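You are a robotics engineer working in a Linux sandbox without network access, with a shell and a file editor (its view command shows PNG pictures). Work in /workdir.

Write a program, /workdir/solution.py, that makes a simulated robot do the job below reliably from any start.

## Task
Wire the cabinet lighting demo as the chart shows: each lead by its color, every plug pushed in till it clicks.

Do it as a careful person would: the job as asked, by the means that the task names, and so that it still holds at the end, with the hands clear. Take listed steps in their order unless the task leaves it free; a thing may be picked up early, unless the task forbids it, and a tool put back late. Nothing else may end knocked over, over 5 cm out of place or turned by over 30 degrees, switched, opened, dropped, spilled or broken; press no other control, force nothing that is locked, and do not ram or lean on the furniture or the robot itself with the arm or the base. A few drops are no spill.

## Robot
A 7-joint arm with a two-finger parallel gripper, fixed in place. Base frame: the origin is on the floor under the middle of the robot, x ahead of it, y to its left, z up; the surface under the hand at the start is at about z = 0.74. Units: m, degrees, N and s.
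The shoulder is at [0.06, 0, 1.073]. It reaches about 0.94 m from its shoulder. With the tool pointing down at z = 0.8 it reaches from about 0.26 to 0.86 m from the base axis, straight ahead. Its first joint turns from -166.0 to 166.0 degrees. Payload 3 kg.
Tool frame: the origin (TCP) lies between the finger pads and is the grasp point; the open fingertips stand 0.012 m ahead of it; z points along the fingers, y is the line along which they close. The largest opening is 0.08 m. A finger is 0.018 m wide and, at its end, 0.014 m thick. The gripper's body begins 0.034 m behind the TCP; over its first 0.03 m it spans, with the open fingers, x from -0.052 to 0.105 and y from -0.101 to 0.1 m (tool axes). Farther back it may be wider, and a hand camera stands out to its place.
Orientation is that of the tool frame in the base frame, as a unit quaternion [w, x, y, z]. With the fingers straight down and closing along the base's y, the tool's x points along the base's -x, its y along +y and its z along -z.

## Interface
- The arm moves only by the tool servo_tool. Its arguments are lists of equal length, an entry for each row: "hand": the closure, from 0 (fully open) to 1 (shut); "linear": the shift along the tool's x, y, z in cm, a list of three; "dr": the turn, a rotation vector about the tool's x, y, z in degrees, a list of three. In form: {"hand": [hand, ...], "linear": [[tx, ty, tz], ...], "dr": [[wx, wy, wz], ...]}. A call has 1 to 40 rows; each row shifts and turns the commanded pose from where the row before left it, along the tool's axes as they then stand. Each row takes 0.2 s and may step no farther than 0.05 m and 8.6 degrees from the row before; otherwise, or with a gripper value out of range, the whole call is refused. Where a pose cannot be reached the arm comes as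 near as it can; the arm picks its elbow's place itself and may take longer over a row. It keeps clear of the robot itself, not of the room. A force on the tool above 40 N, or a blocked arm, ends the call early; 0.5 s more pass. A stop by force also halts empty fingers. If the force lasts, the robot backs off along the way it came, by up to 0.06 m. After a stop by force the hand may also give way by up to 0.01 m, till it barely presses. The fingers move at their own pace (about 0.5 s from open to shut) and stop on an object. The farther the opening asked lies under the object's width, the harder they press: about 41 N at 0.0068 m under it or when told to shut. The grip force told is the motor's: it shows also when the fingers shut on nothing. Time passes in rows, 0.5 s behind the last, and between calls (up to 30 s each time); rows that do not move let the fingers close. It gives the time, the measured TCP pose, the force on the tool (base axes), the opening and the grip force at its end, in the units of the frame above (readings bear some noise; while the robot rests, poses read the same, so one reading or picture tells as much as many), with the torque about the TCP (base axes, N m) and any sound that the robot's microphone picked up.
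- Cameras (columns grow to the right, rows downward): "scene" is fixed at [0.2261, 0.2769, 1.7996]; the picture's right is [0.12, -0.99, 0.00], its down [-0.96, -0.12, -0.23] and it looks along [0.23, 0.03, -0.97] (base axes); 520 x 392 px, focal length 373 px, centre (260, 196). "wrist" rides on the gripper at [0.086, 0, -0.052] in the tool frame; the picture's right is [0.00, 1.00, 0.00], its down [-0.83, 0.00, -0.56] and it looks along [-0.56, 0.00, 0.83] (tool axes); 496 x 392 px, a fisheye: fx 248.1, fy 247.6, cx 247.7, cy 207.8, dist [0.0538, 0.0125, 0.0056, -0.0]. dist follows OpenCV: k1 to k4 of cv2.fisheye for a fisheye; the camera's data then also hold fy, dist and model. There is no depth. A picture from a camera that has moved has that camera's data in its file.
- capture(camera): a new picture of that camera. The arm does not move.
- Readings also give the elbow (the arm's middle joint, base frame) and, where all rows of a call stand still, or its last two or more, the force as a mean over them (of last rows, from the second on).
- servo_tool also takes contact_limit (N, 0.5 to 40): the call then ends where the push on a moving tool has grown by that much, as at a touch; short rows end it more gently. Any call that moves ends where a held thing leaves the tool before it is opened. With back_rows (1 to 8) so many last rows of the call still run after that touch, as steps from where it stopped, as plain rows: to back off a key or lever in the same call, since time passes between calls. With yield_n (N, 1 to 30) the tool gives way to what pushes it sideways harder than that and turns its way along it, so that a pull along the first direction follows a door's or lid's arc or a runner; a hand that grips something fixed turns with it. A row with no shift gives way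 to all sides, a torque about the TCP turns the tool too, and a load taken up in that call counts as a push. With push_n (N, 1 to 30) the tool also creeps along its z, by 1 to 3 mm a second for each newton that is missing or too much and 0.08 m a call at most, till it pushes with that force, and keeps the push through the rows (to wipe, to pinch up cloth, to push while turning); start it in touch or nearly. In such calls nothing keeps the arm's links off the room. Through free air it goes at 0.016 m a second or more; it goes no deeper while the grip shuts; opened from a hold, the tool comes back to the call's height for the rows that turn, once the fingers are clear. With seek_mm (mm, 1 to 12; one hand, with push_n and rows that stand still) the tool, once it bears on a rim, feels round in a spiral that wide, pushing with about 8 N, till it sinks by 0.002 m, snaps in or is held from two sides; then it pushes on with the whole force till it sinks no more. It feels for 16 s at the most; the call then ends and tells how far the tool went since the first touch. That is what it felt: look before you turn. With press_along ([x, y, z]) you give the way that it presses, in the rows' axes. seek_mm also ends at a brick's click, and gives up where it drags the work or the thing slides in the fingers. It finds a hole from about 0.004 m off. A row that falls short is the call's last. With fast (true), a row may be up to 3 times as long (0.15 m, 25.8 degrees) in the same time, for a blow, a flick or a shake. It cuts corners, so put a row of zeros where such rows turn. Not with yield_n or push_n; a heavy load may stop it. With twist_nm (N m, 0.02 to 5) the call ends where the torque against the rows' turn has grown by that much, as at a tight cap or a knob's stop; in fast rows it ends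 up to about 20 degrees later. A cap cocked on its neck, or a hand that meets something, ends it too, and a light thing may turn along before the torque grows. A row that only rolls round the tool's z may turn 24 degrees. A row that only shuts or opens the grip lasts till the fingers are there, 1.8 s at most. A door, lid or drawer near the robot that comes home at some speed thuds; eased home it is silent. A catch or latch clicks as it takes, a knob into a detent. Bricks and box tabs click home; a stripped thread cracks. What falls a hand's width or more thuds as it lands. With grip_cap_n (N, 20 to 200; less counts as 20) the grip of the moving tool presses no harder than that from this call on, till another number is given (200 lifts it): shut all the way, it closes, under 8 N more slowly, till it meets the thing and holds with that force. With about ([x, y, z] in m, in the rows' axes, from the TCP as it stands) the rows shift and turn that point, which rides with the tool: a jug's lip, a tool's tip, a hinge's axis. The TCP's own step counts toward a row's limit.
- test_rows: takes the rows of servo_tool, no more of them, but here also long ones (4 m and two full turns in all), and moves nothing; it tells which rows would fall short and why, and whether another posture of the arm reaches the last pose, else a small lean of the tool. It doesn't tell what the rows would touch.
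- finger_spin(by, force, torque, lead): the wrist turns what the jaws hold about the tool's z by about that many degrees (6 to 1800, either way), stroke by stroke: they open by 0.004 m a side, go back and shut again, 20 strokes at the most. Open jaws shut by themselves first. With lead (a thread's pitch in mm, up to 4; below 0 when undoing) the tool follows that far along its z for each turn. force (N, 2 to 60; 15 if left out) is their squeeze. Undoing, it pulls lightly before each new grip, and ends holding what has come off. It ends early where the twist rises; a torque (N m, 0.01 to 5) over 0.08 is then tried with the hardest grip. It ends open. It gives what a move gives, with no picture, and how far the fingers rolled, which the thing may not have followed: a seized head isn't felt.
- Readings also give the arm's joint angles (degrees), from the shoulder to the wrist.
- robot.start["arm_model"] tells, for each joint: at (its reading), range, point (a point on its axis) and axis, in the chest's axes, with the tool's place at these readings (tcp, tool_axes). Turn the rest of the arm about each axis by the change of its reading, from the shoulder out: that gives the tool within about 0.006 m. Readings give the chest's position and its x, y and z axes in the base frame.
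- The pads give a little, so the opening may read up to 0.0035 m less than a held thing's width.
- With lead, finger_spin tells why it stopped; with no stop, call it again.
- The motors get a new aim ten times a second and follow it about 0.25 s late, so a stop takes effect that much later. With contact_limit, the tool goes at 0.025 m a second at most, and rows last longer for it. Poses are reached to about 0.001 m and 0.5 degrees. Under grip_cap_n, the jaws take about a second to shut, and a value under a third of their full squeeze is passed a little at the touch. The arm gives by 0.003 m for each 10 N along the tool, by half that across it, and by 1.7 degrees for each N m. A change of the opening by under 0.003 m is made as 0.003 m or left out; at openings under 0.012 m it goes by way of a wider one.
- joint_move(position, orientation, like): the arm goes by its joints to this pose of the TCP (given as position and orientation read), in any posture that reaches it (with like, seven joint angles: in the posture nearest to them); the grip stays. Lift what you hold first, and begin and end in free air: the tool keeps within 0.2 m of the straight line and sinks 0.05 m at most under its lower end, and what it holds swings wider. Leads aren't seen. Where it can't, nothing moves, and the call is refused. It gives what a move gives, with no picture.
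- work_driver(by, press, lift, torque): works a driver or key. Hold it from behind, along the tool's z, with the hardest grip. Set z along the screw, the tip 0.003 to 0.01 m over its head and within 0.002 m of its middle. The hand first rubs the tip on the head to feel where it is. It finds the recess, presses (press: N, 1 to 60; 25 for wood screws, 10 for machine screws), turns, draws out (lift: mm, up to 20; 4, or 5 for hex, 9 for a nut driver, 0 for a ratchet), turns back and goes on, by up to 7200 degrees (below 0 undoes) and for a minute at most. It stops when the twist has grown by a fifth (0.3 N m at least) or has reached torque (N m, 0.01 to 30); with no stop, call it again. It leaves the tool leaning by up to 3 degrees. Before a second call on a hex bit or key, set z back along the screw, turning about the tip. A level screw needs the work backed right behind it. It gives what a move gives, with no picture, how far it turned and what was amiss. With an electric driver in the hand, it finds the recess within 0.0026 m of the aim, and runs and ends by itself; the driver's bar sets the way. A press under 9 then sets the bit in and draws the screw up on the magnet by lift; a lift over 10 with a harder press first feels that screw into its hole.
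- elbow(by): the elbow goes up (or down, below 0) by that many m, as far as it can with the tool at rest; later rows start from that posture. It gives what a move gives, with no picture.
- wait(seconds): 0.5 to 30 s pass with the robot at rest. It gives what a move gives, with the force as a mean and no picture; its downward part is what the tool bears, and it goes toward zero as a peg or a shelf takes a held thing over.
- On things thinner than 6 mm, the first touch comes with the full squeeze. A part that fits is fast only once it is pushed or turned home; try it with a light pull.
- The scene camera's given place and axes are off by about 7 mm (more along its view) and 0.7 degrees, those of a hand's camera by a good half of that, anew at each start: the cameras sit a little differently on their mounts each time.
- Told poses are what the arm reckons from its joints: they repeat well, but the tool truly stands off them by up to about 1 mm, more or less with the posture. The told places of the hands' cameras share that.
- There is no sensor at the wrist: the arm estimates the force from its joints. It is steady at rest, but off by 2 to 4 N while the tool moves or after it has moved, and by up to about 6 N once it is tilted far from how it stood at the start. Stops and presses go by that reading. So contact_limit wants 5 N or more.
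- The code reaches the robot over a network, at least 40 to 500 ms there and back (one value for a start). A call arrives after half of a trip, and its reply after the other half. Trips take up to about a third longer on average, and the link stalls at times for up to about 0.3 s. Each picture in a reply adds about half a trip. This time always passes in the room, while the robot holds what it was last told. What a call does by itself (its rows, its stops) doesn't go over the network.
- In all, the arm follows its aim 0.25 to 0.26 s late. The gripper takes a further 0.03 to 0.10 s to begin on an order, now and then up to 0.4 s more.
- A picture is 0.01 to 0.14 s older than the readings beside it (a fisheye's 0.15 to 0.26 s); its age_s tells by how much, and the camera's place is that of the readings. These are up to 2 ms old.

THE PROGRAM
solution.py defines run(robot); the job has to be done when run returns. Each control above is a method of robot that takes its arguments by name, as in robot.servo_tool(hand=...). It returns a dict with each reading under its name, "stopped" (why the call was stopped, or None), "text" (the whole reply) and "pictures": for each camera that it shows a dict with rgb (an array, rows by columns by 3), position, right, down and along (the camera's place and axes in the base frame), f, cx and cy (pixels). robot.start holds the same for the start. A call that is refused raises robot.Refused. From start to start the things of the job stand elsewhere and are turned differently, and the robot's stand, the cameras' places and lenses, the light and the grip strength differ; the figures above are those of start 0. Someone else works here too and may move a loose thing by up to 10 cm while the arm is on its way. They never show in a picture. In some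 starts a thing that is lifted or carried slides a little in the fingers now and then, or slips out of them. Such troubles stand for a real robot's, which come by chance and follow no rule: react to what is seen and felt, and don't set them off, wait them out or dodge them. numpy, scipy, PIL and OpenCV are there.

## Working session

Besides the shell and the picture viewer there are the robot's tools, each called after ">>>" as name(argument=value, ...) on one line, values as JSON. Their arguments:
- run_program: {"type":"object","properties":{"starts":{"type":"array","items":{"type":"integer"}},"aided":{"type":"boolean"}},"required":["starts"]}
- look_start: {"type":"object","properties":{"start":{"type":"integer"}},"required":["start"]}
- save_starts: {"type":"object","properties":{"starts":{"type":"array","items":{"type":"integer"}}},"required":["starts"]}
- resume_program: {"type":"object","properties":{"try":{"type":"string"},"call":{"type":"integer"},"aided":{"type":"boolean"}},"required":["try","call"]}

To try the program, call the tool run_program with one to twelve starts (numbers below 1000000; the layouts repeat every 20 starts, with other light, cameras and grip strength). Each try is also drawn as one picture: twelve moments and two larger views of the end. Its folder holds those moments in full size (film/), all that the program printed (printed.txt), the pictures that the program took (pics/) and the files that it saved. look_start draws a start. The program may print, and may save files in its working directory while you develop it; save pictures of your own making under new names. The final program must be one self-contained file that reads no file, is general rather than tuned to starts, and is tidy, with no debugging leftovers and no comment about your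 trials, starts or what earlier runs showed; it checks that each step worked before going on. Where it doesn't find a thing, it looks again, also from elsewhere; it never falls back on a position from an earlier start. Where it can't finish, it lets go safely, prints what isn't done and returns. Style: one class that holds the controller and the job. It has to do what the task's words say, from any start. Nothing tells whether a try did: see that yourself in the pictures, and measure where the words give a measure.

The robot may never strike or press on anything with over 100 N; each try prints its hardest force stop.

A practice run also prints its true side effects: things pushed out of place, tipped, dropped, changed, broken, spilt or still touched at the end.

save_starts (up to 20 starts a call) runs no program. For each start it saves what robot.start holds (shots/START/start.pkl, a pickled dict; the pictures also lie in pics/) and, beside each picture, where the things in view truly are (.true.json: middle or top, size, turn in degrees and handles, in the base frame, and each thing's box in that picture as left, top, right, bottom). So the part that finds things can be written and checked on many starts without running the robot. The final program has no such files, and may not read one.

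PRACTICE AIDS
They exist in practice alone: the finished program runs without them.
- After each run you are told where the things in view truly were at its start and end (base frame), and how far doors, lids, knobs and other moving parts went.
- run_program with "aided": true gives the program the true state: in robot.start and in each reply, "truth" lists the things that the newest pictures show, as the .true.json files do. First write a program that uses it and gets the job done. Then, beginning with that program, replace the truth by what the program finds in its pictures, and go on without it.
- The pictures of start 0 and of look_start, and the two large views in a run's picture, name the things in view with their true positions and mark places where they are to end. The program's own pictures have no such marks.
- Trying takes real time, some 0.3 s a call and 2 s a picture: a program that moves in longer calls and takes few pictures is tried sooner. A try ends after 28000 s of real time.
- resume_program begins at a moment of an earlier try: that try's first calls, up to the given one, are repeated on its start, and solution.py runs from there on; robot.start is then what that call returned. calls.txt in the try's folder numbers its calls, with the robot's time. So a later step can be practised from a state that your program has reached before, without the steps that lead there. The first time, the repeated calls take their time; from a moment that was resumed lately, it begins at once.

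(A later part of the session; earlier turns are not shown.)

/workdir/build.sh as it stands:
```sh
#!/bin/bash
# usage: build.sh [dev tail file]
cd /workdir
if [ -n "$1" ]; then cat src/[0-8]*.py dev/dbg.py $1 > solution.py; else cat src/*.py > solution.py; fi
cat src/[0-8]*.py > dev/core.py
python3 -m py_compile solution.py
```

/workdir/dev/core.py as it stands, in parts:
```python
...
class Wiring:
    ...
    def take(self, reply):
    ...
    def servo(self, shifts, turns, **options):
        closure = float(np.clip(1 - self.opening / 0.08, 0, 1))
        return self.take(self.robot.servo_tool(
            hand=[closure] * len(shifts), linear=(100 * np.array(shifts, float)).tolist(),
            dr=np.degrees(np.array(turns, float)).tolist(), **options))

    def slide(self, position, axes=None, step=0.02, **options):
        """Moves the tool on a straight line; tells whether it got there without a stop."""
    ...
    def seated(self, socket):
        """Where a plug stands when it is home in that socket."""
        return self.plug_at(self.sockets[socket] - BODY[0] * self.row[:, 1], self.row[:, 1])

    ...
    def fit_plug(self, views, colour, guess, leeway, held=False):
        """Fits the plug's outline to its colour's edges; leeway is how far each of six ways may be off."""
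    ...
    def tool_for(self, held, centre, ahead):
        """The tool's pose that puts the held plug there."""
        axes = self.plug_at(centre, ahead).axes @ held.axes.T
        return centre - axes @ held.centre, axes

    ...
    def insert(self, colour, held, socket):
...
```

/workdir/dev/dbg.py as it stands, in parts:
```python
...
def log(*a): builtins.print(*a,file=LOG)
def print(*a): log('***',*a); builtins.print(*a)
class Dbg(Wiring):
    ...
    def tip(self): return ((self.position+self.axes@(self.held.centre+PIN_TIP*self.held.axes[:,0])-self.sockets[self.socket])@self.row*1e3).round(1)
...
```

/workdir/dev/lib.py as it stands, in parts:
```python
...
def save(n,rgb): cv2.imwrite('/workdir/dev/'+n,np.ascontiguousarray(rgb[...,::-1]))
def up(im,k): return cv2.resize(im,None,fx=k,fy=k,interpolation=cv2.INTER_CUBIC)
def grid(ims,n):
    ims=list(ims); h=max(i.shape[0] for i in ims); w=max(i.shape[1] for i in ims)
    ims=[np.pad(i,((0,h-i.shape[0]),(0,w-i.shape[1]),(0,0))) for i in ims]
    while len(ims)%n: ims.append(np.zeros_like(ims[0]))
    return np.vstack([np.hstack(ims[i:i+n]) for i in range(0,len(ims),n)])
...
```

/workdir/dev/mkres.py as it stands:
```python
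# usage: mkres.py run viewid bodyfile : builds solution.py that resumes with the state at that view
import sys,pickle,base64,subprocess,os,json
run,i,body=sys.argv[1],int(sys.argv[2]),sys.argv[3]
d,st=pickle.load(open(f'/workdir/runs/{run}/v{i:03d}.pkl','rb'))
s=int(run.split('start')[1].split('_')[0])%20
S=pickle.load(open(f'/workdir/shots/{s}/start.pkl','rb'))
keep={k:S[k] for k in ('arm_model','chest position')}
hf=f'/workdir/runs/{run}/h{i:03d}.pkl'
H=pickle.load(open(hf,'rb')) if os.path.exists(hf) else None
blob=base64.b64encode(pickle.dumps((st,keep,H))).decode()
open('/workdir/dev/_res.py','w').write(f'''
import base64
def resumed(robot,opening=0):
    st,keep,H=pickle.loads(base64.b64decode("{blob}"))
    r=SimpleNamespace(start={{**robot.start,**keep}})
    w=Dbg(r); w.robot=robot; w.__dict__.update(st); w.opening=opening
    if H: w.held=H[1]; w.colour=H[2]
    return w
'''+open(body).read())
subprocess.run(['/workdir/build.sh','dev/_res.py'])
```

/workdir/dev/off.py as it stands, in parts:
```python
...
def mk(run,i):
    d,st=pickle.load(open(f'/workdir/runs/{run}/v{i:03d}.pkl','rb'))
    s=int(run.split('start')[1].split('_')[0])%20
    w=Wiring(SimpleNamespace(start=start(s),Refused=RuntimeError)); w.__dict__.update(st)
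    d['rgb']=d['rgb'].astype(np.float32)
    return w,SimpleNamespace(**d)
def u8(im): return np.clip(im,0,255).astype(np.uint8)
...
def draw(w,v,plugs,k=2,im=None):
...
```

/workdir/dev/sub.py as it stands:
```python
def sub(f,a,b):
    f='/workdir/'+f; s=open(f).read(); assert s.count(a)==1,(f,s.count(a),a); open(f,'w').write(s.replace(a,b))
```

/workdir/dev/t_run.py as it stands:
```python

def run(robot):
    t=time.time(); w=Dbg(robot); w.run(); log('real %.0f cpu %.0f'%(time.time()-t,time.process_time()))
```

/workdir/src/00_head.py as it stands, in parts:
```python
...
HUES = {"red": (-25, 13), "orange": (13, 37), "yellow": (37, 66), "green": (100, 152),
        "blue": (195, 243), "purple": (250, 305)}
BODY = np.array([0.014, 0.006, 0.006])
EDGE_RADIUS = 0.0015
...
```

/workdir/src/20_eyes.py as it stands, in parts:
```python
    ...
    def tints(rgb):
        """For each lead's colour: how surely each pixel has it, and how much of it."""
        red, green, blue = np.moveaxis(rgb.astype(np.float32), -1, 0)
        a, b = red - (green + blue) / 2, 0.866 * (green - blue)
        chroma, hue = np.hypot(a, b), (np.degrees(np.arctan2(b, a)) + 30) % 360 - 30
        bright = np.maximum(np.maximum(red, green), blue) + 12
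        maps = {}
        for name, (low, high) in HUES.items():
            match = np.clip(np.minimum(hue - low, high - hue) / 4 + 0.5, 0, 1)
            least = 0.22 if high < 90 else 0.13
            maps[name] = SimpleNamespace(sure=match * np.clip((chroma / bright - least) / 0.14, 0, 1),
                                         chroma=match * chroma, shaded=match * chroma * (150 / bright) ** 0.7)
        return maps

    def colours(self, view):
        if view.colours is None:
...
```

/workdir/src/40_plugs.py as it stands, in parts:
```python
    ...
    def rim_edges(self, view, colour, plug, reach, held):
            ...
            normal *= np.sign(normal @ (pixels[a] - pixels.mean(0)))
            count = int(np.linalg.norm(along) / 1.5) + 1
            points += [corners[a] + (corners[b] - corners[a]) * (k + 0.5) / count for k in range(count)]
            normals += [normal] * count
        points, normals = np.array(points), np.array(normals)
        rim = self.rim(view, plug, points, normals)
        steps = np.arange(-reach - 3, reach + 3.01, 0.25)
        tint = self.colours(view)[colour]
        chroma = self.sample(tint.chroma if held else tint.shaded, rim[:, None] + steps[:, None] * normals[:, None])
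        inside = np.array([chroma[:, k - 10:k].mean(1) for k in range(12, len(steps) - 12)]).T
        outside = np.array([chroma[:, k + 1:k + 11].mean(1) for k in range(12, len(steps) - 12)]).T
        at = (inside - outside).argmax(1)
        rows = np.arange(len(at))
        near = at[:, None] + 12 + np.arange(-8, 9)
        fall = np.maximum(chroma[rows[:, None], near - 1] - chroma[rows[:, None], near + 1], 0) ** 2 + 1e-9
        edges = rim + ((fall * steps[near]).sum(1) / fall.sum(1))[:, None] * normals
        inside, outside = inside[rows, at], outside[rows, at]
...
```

```bash
cd /workdir && python3 - <<'EOF'
import sys; sys.path.insert(0,'dev')
from sub import sub
sub('src/20_eyes.py','''        maps = {}
        for name, (low, high) in HUES.items():
            match = np.clip(np.minimum(hue - low, high - hue) / 4 + 0.5, 0, 1)
            least = 0.22 if high < 90 else 0.13
            maps[name] = SimpleNamespace(sure=match * np.clip((chroma / bright - least) / 0.14, 0, 1),
                                         chroma=match * chroma, shaded=match * chroma * (150 / bright) ** 0.7)
''','''        maps = {}
        for name, (low, high) in HUES.items():
            spare = np.clip(max(low - WOOD_HUE, WOOD_HUE - high) / 2, 0, 30)
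            match, wide = (np.clip((np.minimum(hue - low, high - hue) + more) / 4 + 0.5, 0, 1) for more in (0, spare))
            least = 0.22 if high < 90 else 0.13
            maps[name] = SimpleNamespace(sure=match * np.clip((chroma / bright - least) / 0.14, 0, 1),
                                         chroma=match * chroma, shaded=match * chroma * (150 / bright) ** 0.7,
                                         glancing=wide * chroma)
''')
sub('src/40_plugs.py','tint.chroma if held','tint.glancing if held')
sub('src/00_head.py','BODY = np','WOOD_HUE = 42  # The cabinet\'s; a plug that is seen at a glancing angle mirrors it.\nBODY = np')
EOF
./build.sh dev/t_run.py; cd dev; python3 hs.py 010 011; cd ..; for s in 13 18; do grep -n -B6 -A4 "stopped on its way" runs/011_start$s/log.txt | cut -c1-170; done
```

```text
0 pur 16 16 fit 0.81 min 0.64 pitch  -0.0±0.8 dz   0.9±0.6 | err s  -0.1±0.4 h  -0.5±0.2 | prior s   0.5±1.0 h  -1.4±0.8 n  10.6±0.7
1 yel 16 16 fit 0.84 min 0.76 pitch   0.1±0.5 dz  -0.2±0.4 | err s  -0.2±0.1 h  -0.2±0.2 | prior s   0.4±1.0 h   0.0±0.6 n  10.7±0.5
2 yel 16 16 fit 0.84 min 0.74 pitch   0.0±0.6 dz   0.3±0.5 | err s  -0.2±0.2 h  -0.2±0.3 | prior s   0.4±0.9 h  -0.6±0.5 n  10.5±0.6
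3 pur 16 15 fit 0.81 min 0.66 pitch   0.2±1.0 dz   0.9±0.6 | err s  -0.2±0.2 h  -0.3±0.2 | prior s   0.3±1.0 h  -1.1±0.6 n  10.8±0.7
4 ora 16 16 fit 0.85 min 0.66 pitch  -0.7±1.0 dz   0.0±0.5 | err s  -0.0±0.3 h  -0.4±0.3 | prior s   0.5±1.0 h  -0.7±0.7 n  11.0±0.5
5 ora 16 16 fit 0.82 min 0.60 pitch  -0.9±1.3 dz   0.0±0.9 | err s  -0.3±0.3 h  -0.3±0.3 | prior s   0.4±0.9 h  -0.7±0.8 n  11.1±0.5
6 red 16 16 fit 0.83 min 0.70 pitch   0.5±2.2 dz   0.3±0.7 | err s  -0.2±0.2 h  -0.4±0.3 | prior s   0.5±1.0 h  -0.4±1.0 n  11.1±0.8
7 gre 16 15 fit 0.82 min 0.69 pitch   0.1±0.6 dz   0.9±0.5 | err s  -0.1±0.3 h  -0.2±0.4 | prior s   0.5±1.0 h  -1.0±0.5 n  10.5±0.5
8 blu 16 15 fit 0.83 min 0.63 pitch  -0.4±1.0 dz   0.5±0.6 | err s  -0.2±0.3 h  -0.5±0.1 | prior s   0.5±0.9 h  -1.0±0.6 n  11.6±0.4
9 blu 16 16 fit 0.76 min 0.41 pitch   1.4±1.4 dz   0.8±0.5 | err s  -0.2±0.2 h  -0.7±0.3 | prior s   0.4±1.0 h  -1.0±0.5 n  11.4±1.3
10 red 16 16 fit 0.83 min 0.73 pitch  -1.4±1.0 dz   0.7±0.4 | err s  -0.1±0.2 h   0.5±0.3 | prior s   0.4±1.0 h  -0.8±0.6 n  10.3±0.3
11 gre 17 13 fit 0.83 min 0.76 pitch   0.8±2.3 dz   1.1±0.8 | err s  -0.2±0.4 h  -0.1±0.6 | prior s   0.5±0.9 h  -0.8±0.8 n  10.1±0.7
32- take (0.652 -0.092 b-9 f0.85 s1.00) v26 -> 9 cord 40 {} clut 0 tilt 20 back 5 sw 0 op 26
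33-  hover v27 [ 0.9  0.1 -0.7] [ 1. -0. -0.] fit 0.86
34-  shut w11.1 h16.3
35-  hold v28 d [1.1 0.8 0.5] [ 0.2 -0.1 -0. ] fit 0.80 w 0.0111 F [ 3. -2.  1.]
36-  push [-0.7 -3.7 -0.3] -> [ 0.1 11.4 -0.6] 4.7s [  1. -10.  -1.] OK
37-  STOP t290 n the tool passed its limit at 40 N (the readings are from  w 0.024 F [-1.9, -0.9, -0.9] [ 0.624 -0.028  0.088]
38:*** Trying again: the arm was stopped on its way.
39-PURPLE t299 v29 (0.173 -0.059 b-19 f0.89 s0.99) (0.249 -0.085 b-19 f0.88 s0.98)
40- take (0.249 -0.085 b-19 f0.88 s0.98) v29 -> 3 cord 35 {} clut 0 tilt 15 back 5 sw 0 op 26
41-  hover v30 [ 0.2  0.3 -0.8] [-1.  1. -1.] fit 0.87
42-  shut w11.1 h15.3
122- take (0.626 -0.097 b-8 f0.89 s0.99) v68 -> 11 cord 40 {} clut 0 tilt 20 back 5 sw 0 op 26
123-  hover v69 [ 0.5  0.1 -0.4] [-0.  3. -0.] fit 0.87
124-  shut w11.3 h15.2
125-  hold v70 d [0.  0.7 2. ] [-0.1  0.9 -0. ] fit 0.44 w 0.0113 F [0. 2. 2.]
126-  push [-0.8 -3.5 -0.4] -> [ 0.2 10.7  0.5] 4.5s [-2. -9.  2.] OK
127-  STOP t792 n the tool passed its limit at 40 N (the readings are from  w 0.0243 F [1.9, -0.7, 0.5] [ 0.643 -0.029  0.089]
128:*** Stopped: the arm was stopped on its way.
129-*** All twelve plugs clicked in as the chart shows.
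130-real 739 cpu 17
```

```bash
cd /workdir && for s in 1 12 17; do grep -n -B3 -A3 "40 N" runs/011_start$s/log.txt | cut -c1-170; done; echo; grep -h -A4 " tow (" runs/01[01]_start*/log.txt | grep -E "STOP|shut" | cut -c1-140 | sed 's/the force on the tool//' 
```

```text
36-GREEN t237 v29 (0.436 -0.064 b2 f0.89 s0.99) (0.517 -0.062 b2 f0.89 s0.93)
37- take (0.517 -0.062 b2 f0.89 s0.93) v29 -> None cord 36 {'red': 2} clut 46 tilt 20 back 2 sw 0 op 19
38- tow ('4.2', array([ 0.52 , -0.14 ,  0.012]), array([-0.003, -0.09 ,  0.   ]), array([ 0.519, -0.148,  0.006]))
39:  STOP t245 row 10: the force on the tool passed its limit at 40 N (the w 0.0162 F [-0.1, 0.1, -1.7] [ 0.52  -0.14   0.012]
40-  shut w2.3 h12.1
41-GREEN t259 v30 (0.437 -0.064 b2 f0.89 s1.00) (0.525 -0.145 b-7 f0.89 s0.99)
42- take (0.525 -0.145 b-8 f0.88 s1.00) v31 -> None cord 40 {} clut 0 tilt 15 back 5 sw 0 op 26
72-PURPLE t503 v48 (0.186 -0.132 b-0 f0.89 s0.99) (0.338 -0.136 b-15 f0.42 s0.88)
73- take (0.338 -0.135 b-9 f0.86 s0.91) v49 -> 3 cord 40 {} clut 115 tilt 15 back 5 sw 0 op 26
74- tow ('3.5', array([ 0.326, -0.192,  0.012]), array([-0.017, -0.073,  0.   ]), array([ 0.323, -0.205,  0.006]))
75:  STOP t517 row 1: the force on the tool passed its limit at 40 N (the  w 0.0025 F [0.5, 0.5, 0.4] [ 0.326 -0.192  0.012]
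76-  shut w2.5 h12.3
77-PURPLE t529 v50 (0.186 -0.132 b7 f0.85 s0.99) (0.324 -0.207 b-14 f0.90 s1.00)
78- take (0.325 -0.207 b-14 f0.88 s0.99) v51 -> 3 cord 33 {} clut 0 tilt 15 back 5 sw 0 op 26
--
89-YELLOW t611 v57 (0.040 -0.079 b-15 f0.89 s1.00) (0.118 -0.099 b-13 f0.77 s0.85)
90- take (0.118 -0.099 b-13 f0.77 s0.85) v57 -> None cord 35 {'purple': -1} clut 57 tilt 20 back 2 sw 0 op 19
91- tow ('2.7', array([ 0.107, -0.147,  0.012]), array([-0.014, -0.058,  0.   ]), array([ 0.105, -0.155,  0.006]))
92:  STOP t621 row 11: the force on the tool passed its limit at 40 N (the w 0.0163 F [0.5, 0.7, -0.2] [ 0.106 -0.147  0.012]
93-  shut w2.5 h12.3
94-YELLOW t634 v58 (0.040 -0.080 b-15 f0.89 s1.00) (0.106 -0.156 b-13 f0.87 s1.00)
95- take (0.106 -0.156 b-13 f0.87 s1.00) v58 -> None cord 30 {} clut 0 tilt 15 back 5 sw 0 op 26
65-GREEN t416 v43 (0.363 -0.150 b1 f0.85 s0.89) (0.564 -0.100 b-20 f0.92 s0.99)
66- take (0.364 -0.150 b-0 f0.61 s0.81) v44 -> 7 cord 40 {'orange': 1} clut 142 tilt 15 back 5 sw 0 op 26
67- tow ('4.7', array([ 0.38 , -0.22 ,  0.012]), array([-0.007, -0.075,  0.   ]), array([ 0.377, -0.217,  0.006]))
68:  STOP t430 row 1: the force on the tool passed its limit at 40 N (the  w 0.002 F [-0.6, -0.1, 0.3] [ 0.38  -0.221  0.013]
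69-  shut w2.0 h12.5
70-GREEN t443 v45 (0.339 -0.227 b34 f0.91 s1.00) (0.542 -0.129 b-23 f0.88 s1.00)
71- take (0.339 -0.226 b33 f0.89 s1.00) v46 -> None cord 33 {} clut 0 tilt 15 back 5 sw 0 op 26

  STOP t556 stopped in row 11:  changed by as much as was asked; the commanded pose now lies on the row's line, as far 
  shut w2.5 h12.6
  STOP t377 stopped in row 11:  changed by as much as was asked; the commanded pose now lies on the row's line, as far 
  shut w1.3 h12.4
  STOP t482 stopped in row 12:  changed by as much as was asked; the commanded pose now lies on the row's line, as far 
  shut w2.5 h12.4
  STOP t276 stopped in row 11:  changed by as much as was asked; the commanded pose now lies on the row's line, as far 
  shut w1.2 h12.5
  STOP t283 stopped in row 23:  changed by as much as was asked; the commanded pose now lies on the row's line, as far 
  STOP t299 stopped in row 12:  changed by as much as was asked; the commanded pose now lies on the row's line, as far 
  shut w2.0 h12.4
  STOP t489 stopped in row 10:  changed by as much as was asked; the commanded pose now lies on the row's line, as far 
  shut w1.2 h12.6
  STOP t585 stopped in row 11:  changed by as much as was asked; the commanded pose now lies on the row's line, as far 
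  shut w2.0 h12.2
  STOP t245 row 10:  passed its limit at 40 N (the w 0.0162 F [-0.1, 0.1, -1.7] [ 0.52  -0.14   0.012]
  shut w2.3 h12.1
  STOP t452 row 11:  changed by as much as was ask w 0.0162 F [0.5, -1.0, -0.2] [ 0.075 -0.11   0.012]
  shut w1.7 h12.3
  STOP t648 row 11:  changed by as much as was ask w 0.0162 F [0.9, -0.7, -0.4] [ 0.464 -0.151  0.012]
  shut w1.7 h12.4
  STOP t517 row 1:  passed its limit at 40 N (the  w 0.0025 F [0.5, 0.5, 0.4] [ 0.326 -0.192  0.012]
  shut w2.5 h12.3
  STOP t621 row 11:  passed its limit at 40 N (the w 0.0163 F [0.5, 0.7, -0.2] [ 0.106 -0.147  0.012]
  shut w2.5 h12.3
  shut w1.8 h11.8
  shut w2.2 h12.1
  STOP t508 row 10:  changed by as much as was ask w 0.0162 F [1.0, 0.6, 2.5] [ 0.091 -0.134  0.012]
  shut w1.8 h12.2
  shut w2.0 h12.5
  shut w2.0 h12.4
  STOP t430 row 1:  passed its limit at 40 N (the  w 0.002 F [-0.6, -0.1, 0.3] [ 0.38  -0.221  0.013]
  shut w2.0 h12.5
  STOP t754 row 11:  changed by as much as was ask w 0.016 F [0.1, -0.6, -0.4] [ 0.678 -0.228  0.013]
  shut w2.0 h12.5
  shut w2.0 h12.5
  STOP t289 row 9:  changed by as much as was aske w 0.0162 F [-0.8, -0.3, 3.0] [ 0.381 -0.223  0.016]
  STOP t296 row 9:  changed by as much as was aske w 0.0243 F [0.0, -0.8, 2.9] [ 0.38  -0.223  0.016]
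  STOP t316 row 10:  changed by as much as was ask w 0.0162 F [-0.2, -0.3, 4.2] [ 0.381 -0.223  0.015]
  STOP t324 row 9:  changed by as much as was aske w 0.0243 F [0.6, -0.7, 3.2] [ 0.381 -0.222  0.016]
  STOP t344 row 10:  changed by as much as was ask w 0.0162 F [-0.3, -0.9, 1.8] [ 0.382 -0.223  0.016]
  STOP t351 row 9:  changed by as much as was aske w 0.0243 F [-0.5, -0.9, -0.2] [ 0.382 -0.223  0.016]
  STOP t557 row 11:  changed by as much as was ask w 0.0162 F [-0.5, -1.9, 1.3] [ 0.292 -0.125  0.012]
  shut w2.4 h12.4
  STOP t656 row 11:  changed by as much as was ask w 0.0162 F [0.5, 0.4, 3.1] [ 0.394 -0.215  0.012]
  shut w2.4 h12.4
  STOP t188 row 10:  changed by as much as was ask w 0.0164 F [-1.6, -0.2, 1.7] [ 0.231 -0.14   0.015]
  STOP t194 row 9:  changed by as much as was aske w 0.0244 F [-2.1, 0.3, 0.6] [ 0.232 -0.14   0.016]
  STOP t213 row 9:  changed by as much as was aske w 0.0164 F [-1.3, -0.2, 0.9] [ 0.233 -0.141  0.015]
  STOP t220 row 10:  changed by as much as was ask w 0.0244 F [0.2, 0.6, 0.1] [ 0.231 -0.14   0.016]
  shut w2.1 h12.3
  STOP t738 row 11:  changed by as much as was ask w 0.0162 F [-2.0, 2.3, -0.7] [ 0.304 -0.114  0.012]
  shut w2.3 h12.3
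  STOP t152 row 11:  changed by as much as was ask w 0.0159 F [0.5, -0.6, -1.2] [ 0.074 -0.11   0.013]
  shut w1.4 h12.7
  STOP t399 row 11:  changed by as much as was ask w 0.0159 F [0.3, -0.4, 0.2] [ 0.669 -0.212  0.013]
  shut w1.9 h12.8
  STOP t425 row 11:  changed by as much as was ask w 0.017 F [-0.8, -1.8, -0.2] [ 0.701 -0.171  0.013]
  shut w1.1 h13.1
  STOP t528 row 11:  changed by as much as was ask w 0.0159 F [1.5, 1.2, -0.2] [ 0.424 -0.203  0.013]
  shut w1.9 h12.7
  shut w4.3 h12.5
```

```bash
cd /workdir && grep -B4 -A3 "STOP t289" runs/011_start*/log.txt | cut -c1-190;  grep -B4 -A3 "STOP t188" runs/011_start*/log.txt | cut -c1-190; grep -B4 -A2 -m2 "0.022\]" runs/011_start1/log.txt | cut -c1-190; cat dev/tr.py
```

```text
runs/011_start18/log.txt-  shut w11.1 h15.0
runs/011_start18/log.txt-GREEN t277 v31 (0.356 -0.162 b21 f0.65 s0.95) (0.541 -0.158 b-11 f0.91 s0.99)
runs/011_start18/log.txt- take (0.356 -0.162 b20 f0.88 s0.95) v32 -> None cord 40 {} clut 49 tilt 15 back 2 sw 0 op 19
runs/011_start18/log.txt- tow ('9.6', array([ 0.38 , -0.223,  0.012]), array([ 0.075, -0.008,  0.   ]), array([ 0.385, -0.224,  0.006]))
runs/011_start18/log.txt:  STOP t289 row 9: the force on the tool changed by as much as was aske w 0.0162 F [-0.8, -0.3, 3.0] [ 0.381 -0.223  0.016]
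runs/011_start18/log.txt-  STOP t296 row 9: the force on the tool changed by as much as was aske w 0.0243 F [0.0, -0.8, 2.9] [ 0.38  -0.223  0.016]
runs/011_start18/log.txt-*** Trying again: the fingers met something on their way down.
runs/011_start18/log.txt-GREEN t304 v33 (0.356 -0.162 b22 f0.78 s0.95) (0.540 -0.159 b-11 f0.91 s1.00)
runs/011_start3/log.txt-  STOP t168 row 2: the force on the tool changed by as much as was aske w 0.0113 F [-2.9, -3.5, 1.9] [ 0.306 -0.024  0.041]
runs/011_start3/log.txt-PURPLE t175 v22 (0.318 0.001 b4 f0.69 s0.98)
runs/011_start3/log.txt- take (0.302 -0.003 b-6 f0.65 s1.00) v23 -> 3 cord 40 {} None
runs/011_start3/log.txt- tow ('25.0', array([ 0.232, -0.141,  0.012]), array([-0.12 ,  0.002,  0.   ]), array([ 0.262, -0.11 ,  0.006]))
runs/011_start3/log.txt:  STOP t188 row 10: the force on the tool changed by as much as was ask w 0.0164 F [-1.6, -0.2, 1.7] [ 0.231 -0.14   0.015]
runs/011_start3/log.txt-  STOP t194 row 9: the force on the tool changed by as much as was aske w 0.0244 F [-2.1, 0.3, 0.6] [ 0.232 -0.14   0.016]
runs/011_start3/log.txt-*** Trying again: the fingers met something on their way down.
runs/011_start3/log.txt-PURPLE t203 v24 (0.302 -0.002 b-6 f0.67 s1.00)
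  shut w11.2 h15.4
GREEN t291 v33 (0.438 -0.065 b15 f0.87 s1.00) (0.622 -0.100 b-9 f0.90 s0.99)
 take (0.439 -0.064 b14 f0.88 s0.99) v34 -> 7 cord 37 {} clut 4 tilt 15 back 5 sw 0 op 19
  hover v35 [ 0.1  0.3 -0.4] [-1.  1. -1.] fit 0.86
  STOP t303 row 7: the force on the tool changed by as much as was aske w 0.0191 F [0.9, 0.3, -2.5] [ 0.44  -0.069  0.022]
  STOP t309 row 5: the force on the tool changed by as much as was aske w 0.0271 F [1.3, 0.0, 0.5] [ 0.44  -0.069  0.026]
*** Trying again: the fingers met something on their way down.
GREEN t317 v36 (0.438 -0.064 b15 f0.84 s1.00) (0.622 -0.100 b-10 f0.91 s0.99)
 take (0.439 -0.065 b13 f0.88 s0.99) v37 -> 7 cord 37 {} clut 3 tilt 15 back 5 sw 0 op 19
  hover v38 [ 0.2  0.2 -0.5] [-1.  1. -1.] fit 0.86
  STOP t329 row 8: the force on the tool changed by as much as was aske w 0.0191 F [1.3, -0.4, -0.1] [ 0.44  -0.069  0.022]
  STOP t335 row 6: the force on the tool changed by as much as was aske w 0.0271 F [1.1, 1.3, -1.1] [ 0.44  -0.069  0.026]
*** Trying again: the fingers met something on their way down.
from off import *
import sys,time
def show(w,v,cols,k=2):
    im=np.ascontiguousarray(up(u8(v.rgb),k))
    for c in cols:
        for p in w.loose_plugs(v,c):
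            t=time.time(); e=w.study(v,c,p); t1=time.time(); g=w.plan_grasp(e,None); t2=time.time(); tow=w.plan_tow(e) if (e.covers or g is None or g.clutter>30) else None
            print(c,w.local(p.centre).round(3),'b%.0f fit %.2f sc %.2f'%(w.bearing(p.axes[:,0]),p.fit,p.score),len(e.cord),e.covers,g and round(g.clutter),tow and round(tow.cost,1),'%.1f %.1f %.1f'%(t1-t,t2-t1,time.time()-t2))
            draw(w,v,[p],k,im)
            px=lambda P:((w.project(v,P)+0.5)*k).astype(int)
            for q in px(e.cord): cv2.circle(im,tuple(q),1,(255,255,255),-1)
            if tow:
                a=tow.pose[0]-0.01*UP; cv2.arrowedLine(im,tuple(px(a)),tuple(px(a+tow.pull)),(0,0,0),2); cv2.circle(im,tuple(px(tow.place)),6,(0,0,0),2)
    return np.ascontiguousarray(im[::-1,::-1])
if __name__=='__main__':
    ims=[]
    for a in sys.argv[1:]:
        r,i,cs=a.split(':'); w,v=mk(r,int(i)); w.opening=0.024
        ims.append(show(w,v,[c for c in HUES if c[0] in cs]))
    save('g.png',cv2.resize(grid(ims,2),None,fx=0.75,fy=0.75,interpolation=cv2.INTER_AREA))
```

```bash
cd /workdir/dev && python3 tr.py 011_start18:32:g 011_start1:34:g 011_start1:35:g 011_start3:23:p
```

```text
green [ 0.541 -0.159  0.006] b-11 fit 0.92 sc 0.98 40 {} 0 None 0.0 0.1 0.0
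green [ 0.356 -0.162  0.006] b20 fit 0.88 sc 0.95 40 {} 49 9.6 0.0 0.1 0.1
green [ 0.439 -0.064  0.006] b14 fit 0.88 sc 0.99 37 {} 4 None 0.0 0.1 0.0
green [ 0.622 -0.1    0.006] b-7 fit 0.89 sc 0.95 34 {} 0 None 0.0 0.1 0.0
green [ 0.438 -0.065  0.006] b13 fit 0.87 sc 1.00 19 {} 13 None 0.0 0.1 0.0
purple [ 0.302 -0.003  0.006] b-6 fit 0.65 sc 1.00 40 {} None 25.0 0.0 0.3 0.1
purple [0.031 0.03  0.006] b56 fit 0.50 sc 0.61 1 {} None None 0.0 0.3 0.0
```

View /workdir/dev/g.png

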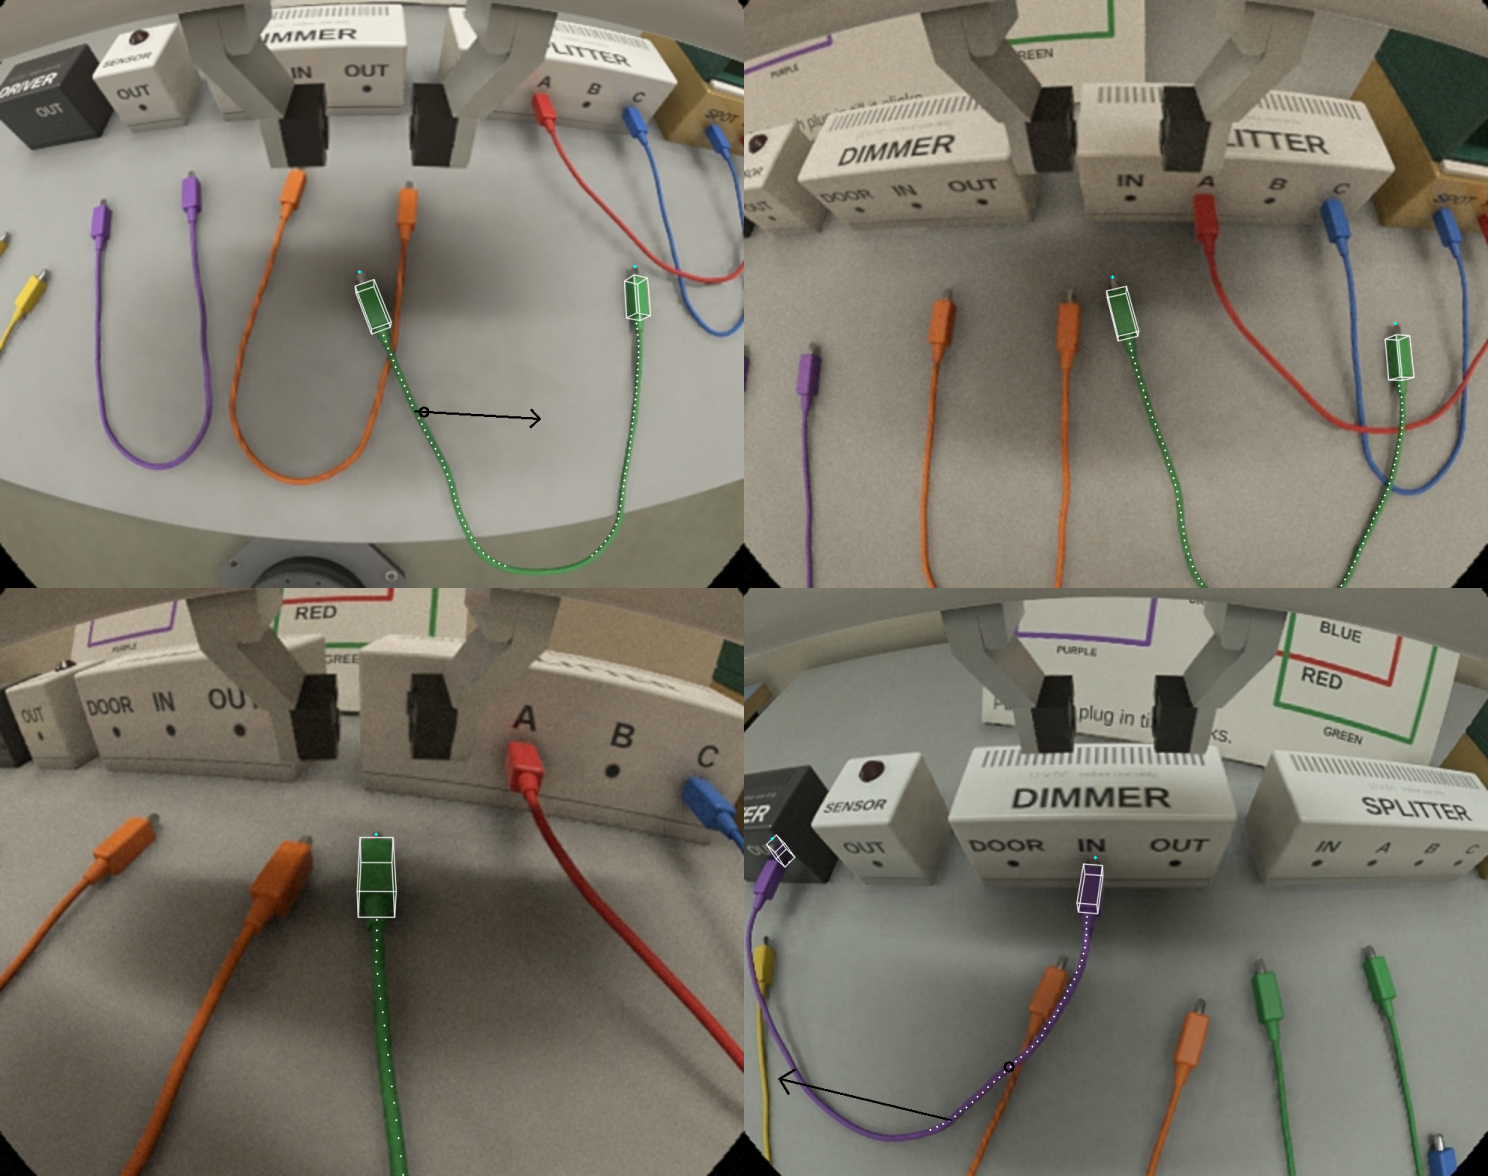

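```bash
cd /workdir && cat > dev/t_jam.py <<'EOF'
import re
def run(robot):
    w=resumed(robot); w.socket=3
    into=w.row[:,1]; along=(w.axes.T@into).tolist()
    def show(name,r): builtins.print(name,w.tip(),(w.force@w.row).round(1),r.get('heard'),str(r['stopped'])[:60],w.width)
    def pull(lim):
        for k in range(1):
            r=w.servo([-0.002*np.array(along)]*7+[np.zeros(3)],np.zeros((8,3)),contact_limit=lim); show('pull%d'%lim,r)
    r=w.servo(np.zeros((3,3)),np.zeros((3,3)),push_n=22,seek_mm=3,press_along=along); show('seek',r)
    r=w.servo(np.zeros((8,3)),np.zeros((8,3)),push_n=28,press_along=along); show('plain',r)
    r=w.take(robot.wait(seconds=0.5)); show('wait',r)
    p=w.position.copy()
    for k in range(14):
        r=w.servo([-0.001*np.array(along),np.zeros(3)],np.zeros((2,3))); show('step',r)
    w.slide(*w.tool_for(w.held,w.seated(3).centre-0.014*into,into),step=0.003)
    for k in range(16):
        r=w.servo([0.001*np.array(along),np.zeros(3)],np.zeros((2,3))); show('in',r)
        if r.get('heard'): break
EOF
python3 dev/mkres.py 011_start3 19 dev/t_jam.py
```

```text
(no output)
```

>>> resume_program(try="011_start3", call=81)

```text
start 3: the program ran to its end; ended at 161 s after 34 calls; force stops 0; side effects: led purple lead b is still touched; picture: runs/014_start3/film.png
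truly, at the start (base frame, m): purple lead middle [0.343, 0.452, 0.743]; purple plug middle [0.386, 0.561, 0.746], turned -41.0 degrees; purple plug middle [0.446, 0.508, 0.746], turned -41.0 degrees; yellow lead middle [0.271, 0.538, 0.743]; yellow plug middle [0.281, 0.655, 0.746], turned -25.0 degrees; yellow plug middle [0.354, 0.621, 0.746], turned -25.0 degrees; orange lead middle [0.422, 0.39, 0.743]; orange plug middle [0.503, 0.473, 0.746], turned -64.0 degrees; orange plug middle [0.538, 0.401, 0.746], turned -64.0 degrees; red lead middle [0.695, 0.034, 0.743]; red plug middle [0.753, 0.135, 0.746], turned -50.0 degrees; red plug middle [0.804, 0.074, 0.746], turned -50.0 degrees; green lead middle [0.539, 0.276, 0.743]; green plug middle [0.584, 0.383, 0.746], turned -43.0 degrees; green plug middle [0.643, 0.329, 0.746], turned -43.0 degrees; blue lead middle [0.523, 0.123, 0.74]
truly, at the end (base frame, m): purple lead middle [0.408, 0.512, 0.755]; purple plug middle [0.393, 0.661, 0.77], turned -45.0 degrees; purple plug middle [0.556, 0.492, 0.77], turned -45.0 degrees; yellow lead middle [0.271, 0.538, 0.743]; yellow plug middle [0.281, 0.655, 0.746], turned -25.0 degrees; yellow plug middle [0.354, 0.621, 0.746], turned -25.0 degrees; orange lead middle [0.422, 0.39, 0.743]; orange plug middle [0.503, 0.473, 0.746], turned -64.0 degrees; orange plug middle [0.538, 0.401, 0.746], turned -64.0 degrees; red lead middle [0.695, 0.034, 0.743]; red plug middle [0.753, 0.135, 0.746], turned -50.0 degrees; red plug middle [0.804, 0.074, 0.746], turned -50.0 degrees; green lead middle [0.539, 0.276, 0.743]; green plug middle [0.584, 0.383, 0.746], turned -43.0 degrees; green plug middle [0.643, 0.329, 0.746], turned -43.0 degrees; blue lead middle [0.523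, 0.123, 0.74]
seek [-0.4 10.2 -0.4] [ -1.1 -10.4   0.4] snap stopped in row 3: it sank and bears again, or is held from t 0.0113
plain [-0.4 10.9 -1.3] [ -0.4 -25.3   5.8] None None 0.0113
wait [-0.4 10.9 -1.2] [ -0.1 -27.1   6. ] None None 0.0113
step [-0.4 11.  -1.4] [ -1.  -26.7   5.9] None None 0.0113
step [-0.4 10.9 -1.4] [ -1.6 -24.    5.4] None None 0.0113
step [-0.3 10.9 -1.3] [ -1.3 -19.4   4.1] None None 0.0113
step [-0.4 11.  -1.3] [ -0.7 -14.7   2.9] None None 0.0113
step [-0.4 11.  -1.3] [ -1.5 -12.    2.4] None None 0.0113
step [-0.4 11.  -1.3] [-0.8 -7.5  0.8] None None 0.0113
step [-0.4 11.  -1.3] [-1.6 -4.  -1.6] None None 0.0113
step [-0.5 10.9 -1.3] [-1.1 -0.4 -4. ] None None 0.0113
step [-0.5 10.9 -1.2] [-1.1 -0.1 -4.2] None None 0.0113
step [-0.3 10.9 -1.2] [-0.6  3.9 -5.7] None None 0.0113
step [-0.4 10.9 -1.2] [-1.3  6.5 -6.6] None None 0.0113
step [-0.2  9.7 -1.1] [-0.4  8.1 -6.7] None None 0.0113
step [-0.1  9.  -1.3] [-0.   7.9 -6.6] None None 0.0113
step [-0.2  8.  -1.3] [ 0.8  7.6 -6.8] None None 0.0113
in [ 0.2 -5.9  0.9] [-0.3 -0.3 -1.6] None None 0.0113
in [-0.2 -4.9  1. ] [-0.4 -1.3 -0.6] None None 0.0113
in [ 0.4 -3.5  1. ] [-1.1 -1.2 -1.2] None None 0.0113
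in [ 0.4 -3.5  1.1] [-1.3 -1.3 -1.1] None None 0.0113
in [ 0.5 -2.2  0.9] [-0.9 -0.5 -0.8] None None 0.0113
in [ 0.4 -1.4  0.6] [-1.  -0.1 -1.5] None None 0.0113
in [0.4 0.1 0.6] [-2.1  0.1 -0.8] None None 0.0113
in [-0.2  1.   0.6] [-1.  -0.8 -1.6] None None 0.0113
in [0.3 2.1 0.5] [-0.7 -2.  -1.4] None None 0.0113
in [ 0.1  2.5 -0.5] [-2.5 -4.2 -0.7] None None 0.0113
in [ 0.1  2.7 -0.5] [-1.9 -4.6 -0.5] None None 0.0113
in [-0.2  3.7 -0.9] [-2.  -6.3 -1.4] None None 0.0113
in [-0.3  4.7 -0.7] [-1.5 -7.  -1.6] None None 0.0113
in [-0.3  5.1 -0.7] [-1.8 -8.6 -1.7] None None 0.0113
in [-0.4  5.8 -0.7] [ -1.8 -11.   -0.2] None None 0.0113
in [-0.4  5.9 -0.7] [ -1.8 -12.1   0. ] None None 0.0113
```

```bash
cd /workdir && python3 - <<'EOF'
import re,glob,numpy as np
D={}
for f in glob.glob('runs/01[01]_start*/log.txt'):
    for m in re.finditer(r' seat (\d+) v\d+ \[(.*?)\] b(\S+) fit (\S+)',open(f).read()):
        D.setdefault(int(m[1]),[]).append([*map(float,m[2].split()),float(m[3]),float(m[4])])
for k in sorted(D):
    a=np.array(D[k]); print(k,len(a),'n %.2f±%.2f min %.1f max %.1f'%(a[:,1].mean(),a[:,1].std(),a[:,1].min(),a[:,1].max()),'s %.2f±%.2f'%(a[:,0].mean(),a[:,0].std()),'fit min %.2f'%a[:,4].min())
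EOF
cd dev; python3 - <<'EOF'
from off import *
ims=[]
r='011_start14'; n=len(glob.glob(f'/workdir/runs/{r}/v*.pkl'))
for i in range(n-3,n+1):
    w,v=mk(r,i); ps=[w.fit_plug([v], w.wanted[k], w.seated(k), (0.004, 0.001, 0.0005, 0.05, 0.05, 0.1)) for k in range(3*(i-n+3),3*(i-n+3)+3)]
    k=3; raw=np.ascontiguousarray(up(u8(v.rgb),k)); im=draw(w,v,ps,k)
    ims.append(np.ascontiguousarray(cv2.addWeighted(im,0.35,raw,0.65,0)[::-1,::-1][90*k:230*k,110*k:390*k]))
save('g.png',grid(ims,2))
EOF
```

```text
0 14 n 1.56±0.49 min 0.5 max 2.4 s -0.34±0.23 fit min 0.69
1 14 n 0.49±0.38 min -0.2 max 1.2 s -0.06±0.19 fit min 0.84
2 14 n 0.86±0.36 min 0.2 max 1.4 s 0.39±0.24 fit min 0.87
3 14 n 1.04±0.47 min -0.3 max 1.6 s -0.71±0.41 fit min 0.79
4 14 n 0.69±0.30 min 0.2 max 1.2 s -0.26±0.30 fit min 0.85
5 14 n 0.61±0.57 min -1.0 max 1.3 s 0.14±0.48 fit min 0.90
6 14 n 1.33±0.28 min 0.9 max 2.0 s -0.56±0.24 fit min 0.87
7 14 n 0.56±0.25 min -0.0 max 0.9 s -0.01±0.32 fit min 0.86
8 14 n 0.60±0.28 min 0.1 max 1.1 s 0.16±0.27 fit min 0.73
9 14 n 0.91±0.39 min -0.3 max 1.4 s -0.51±0.32 fit min 0.61
10 14 n 0.86±0.23 min 0.5 max 1.2 s -0.09±0.16 fit min 0.85
11 14 n 0.84±0.50 min -0.1 max 1.6 s 0.60±0.51 fit min 0.57
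```

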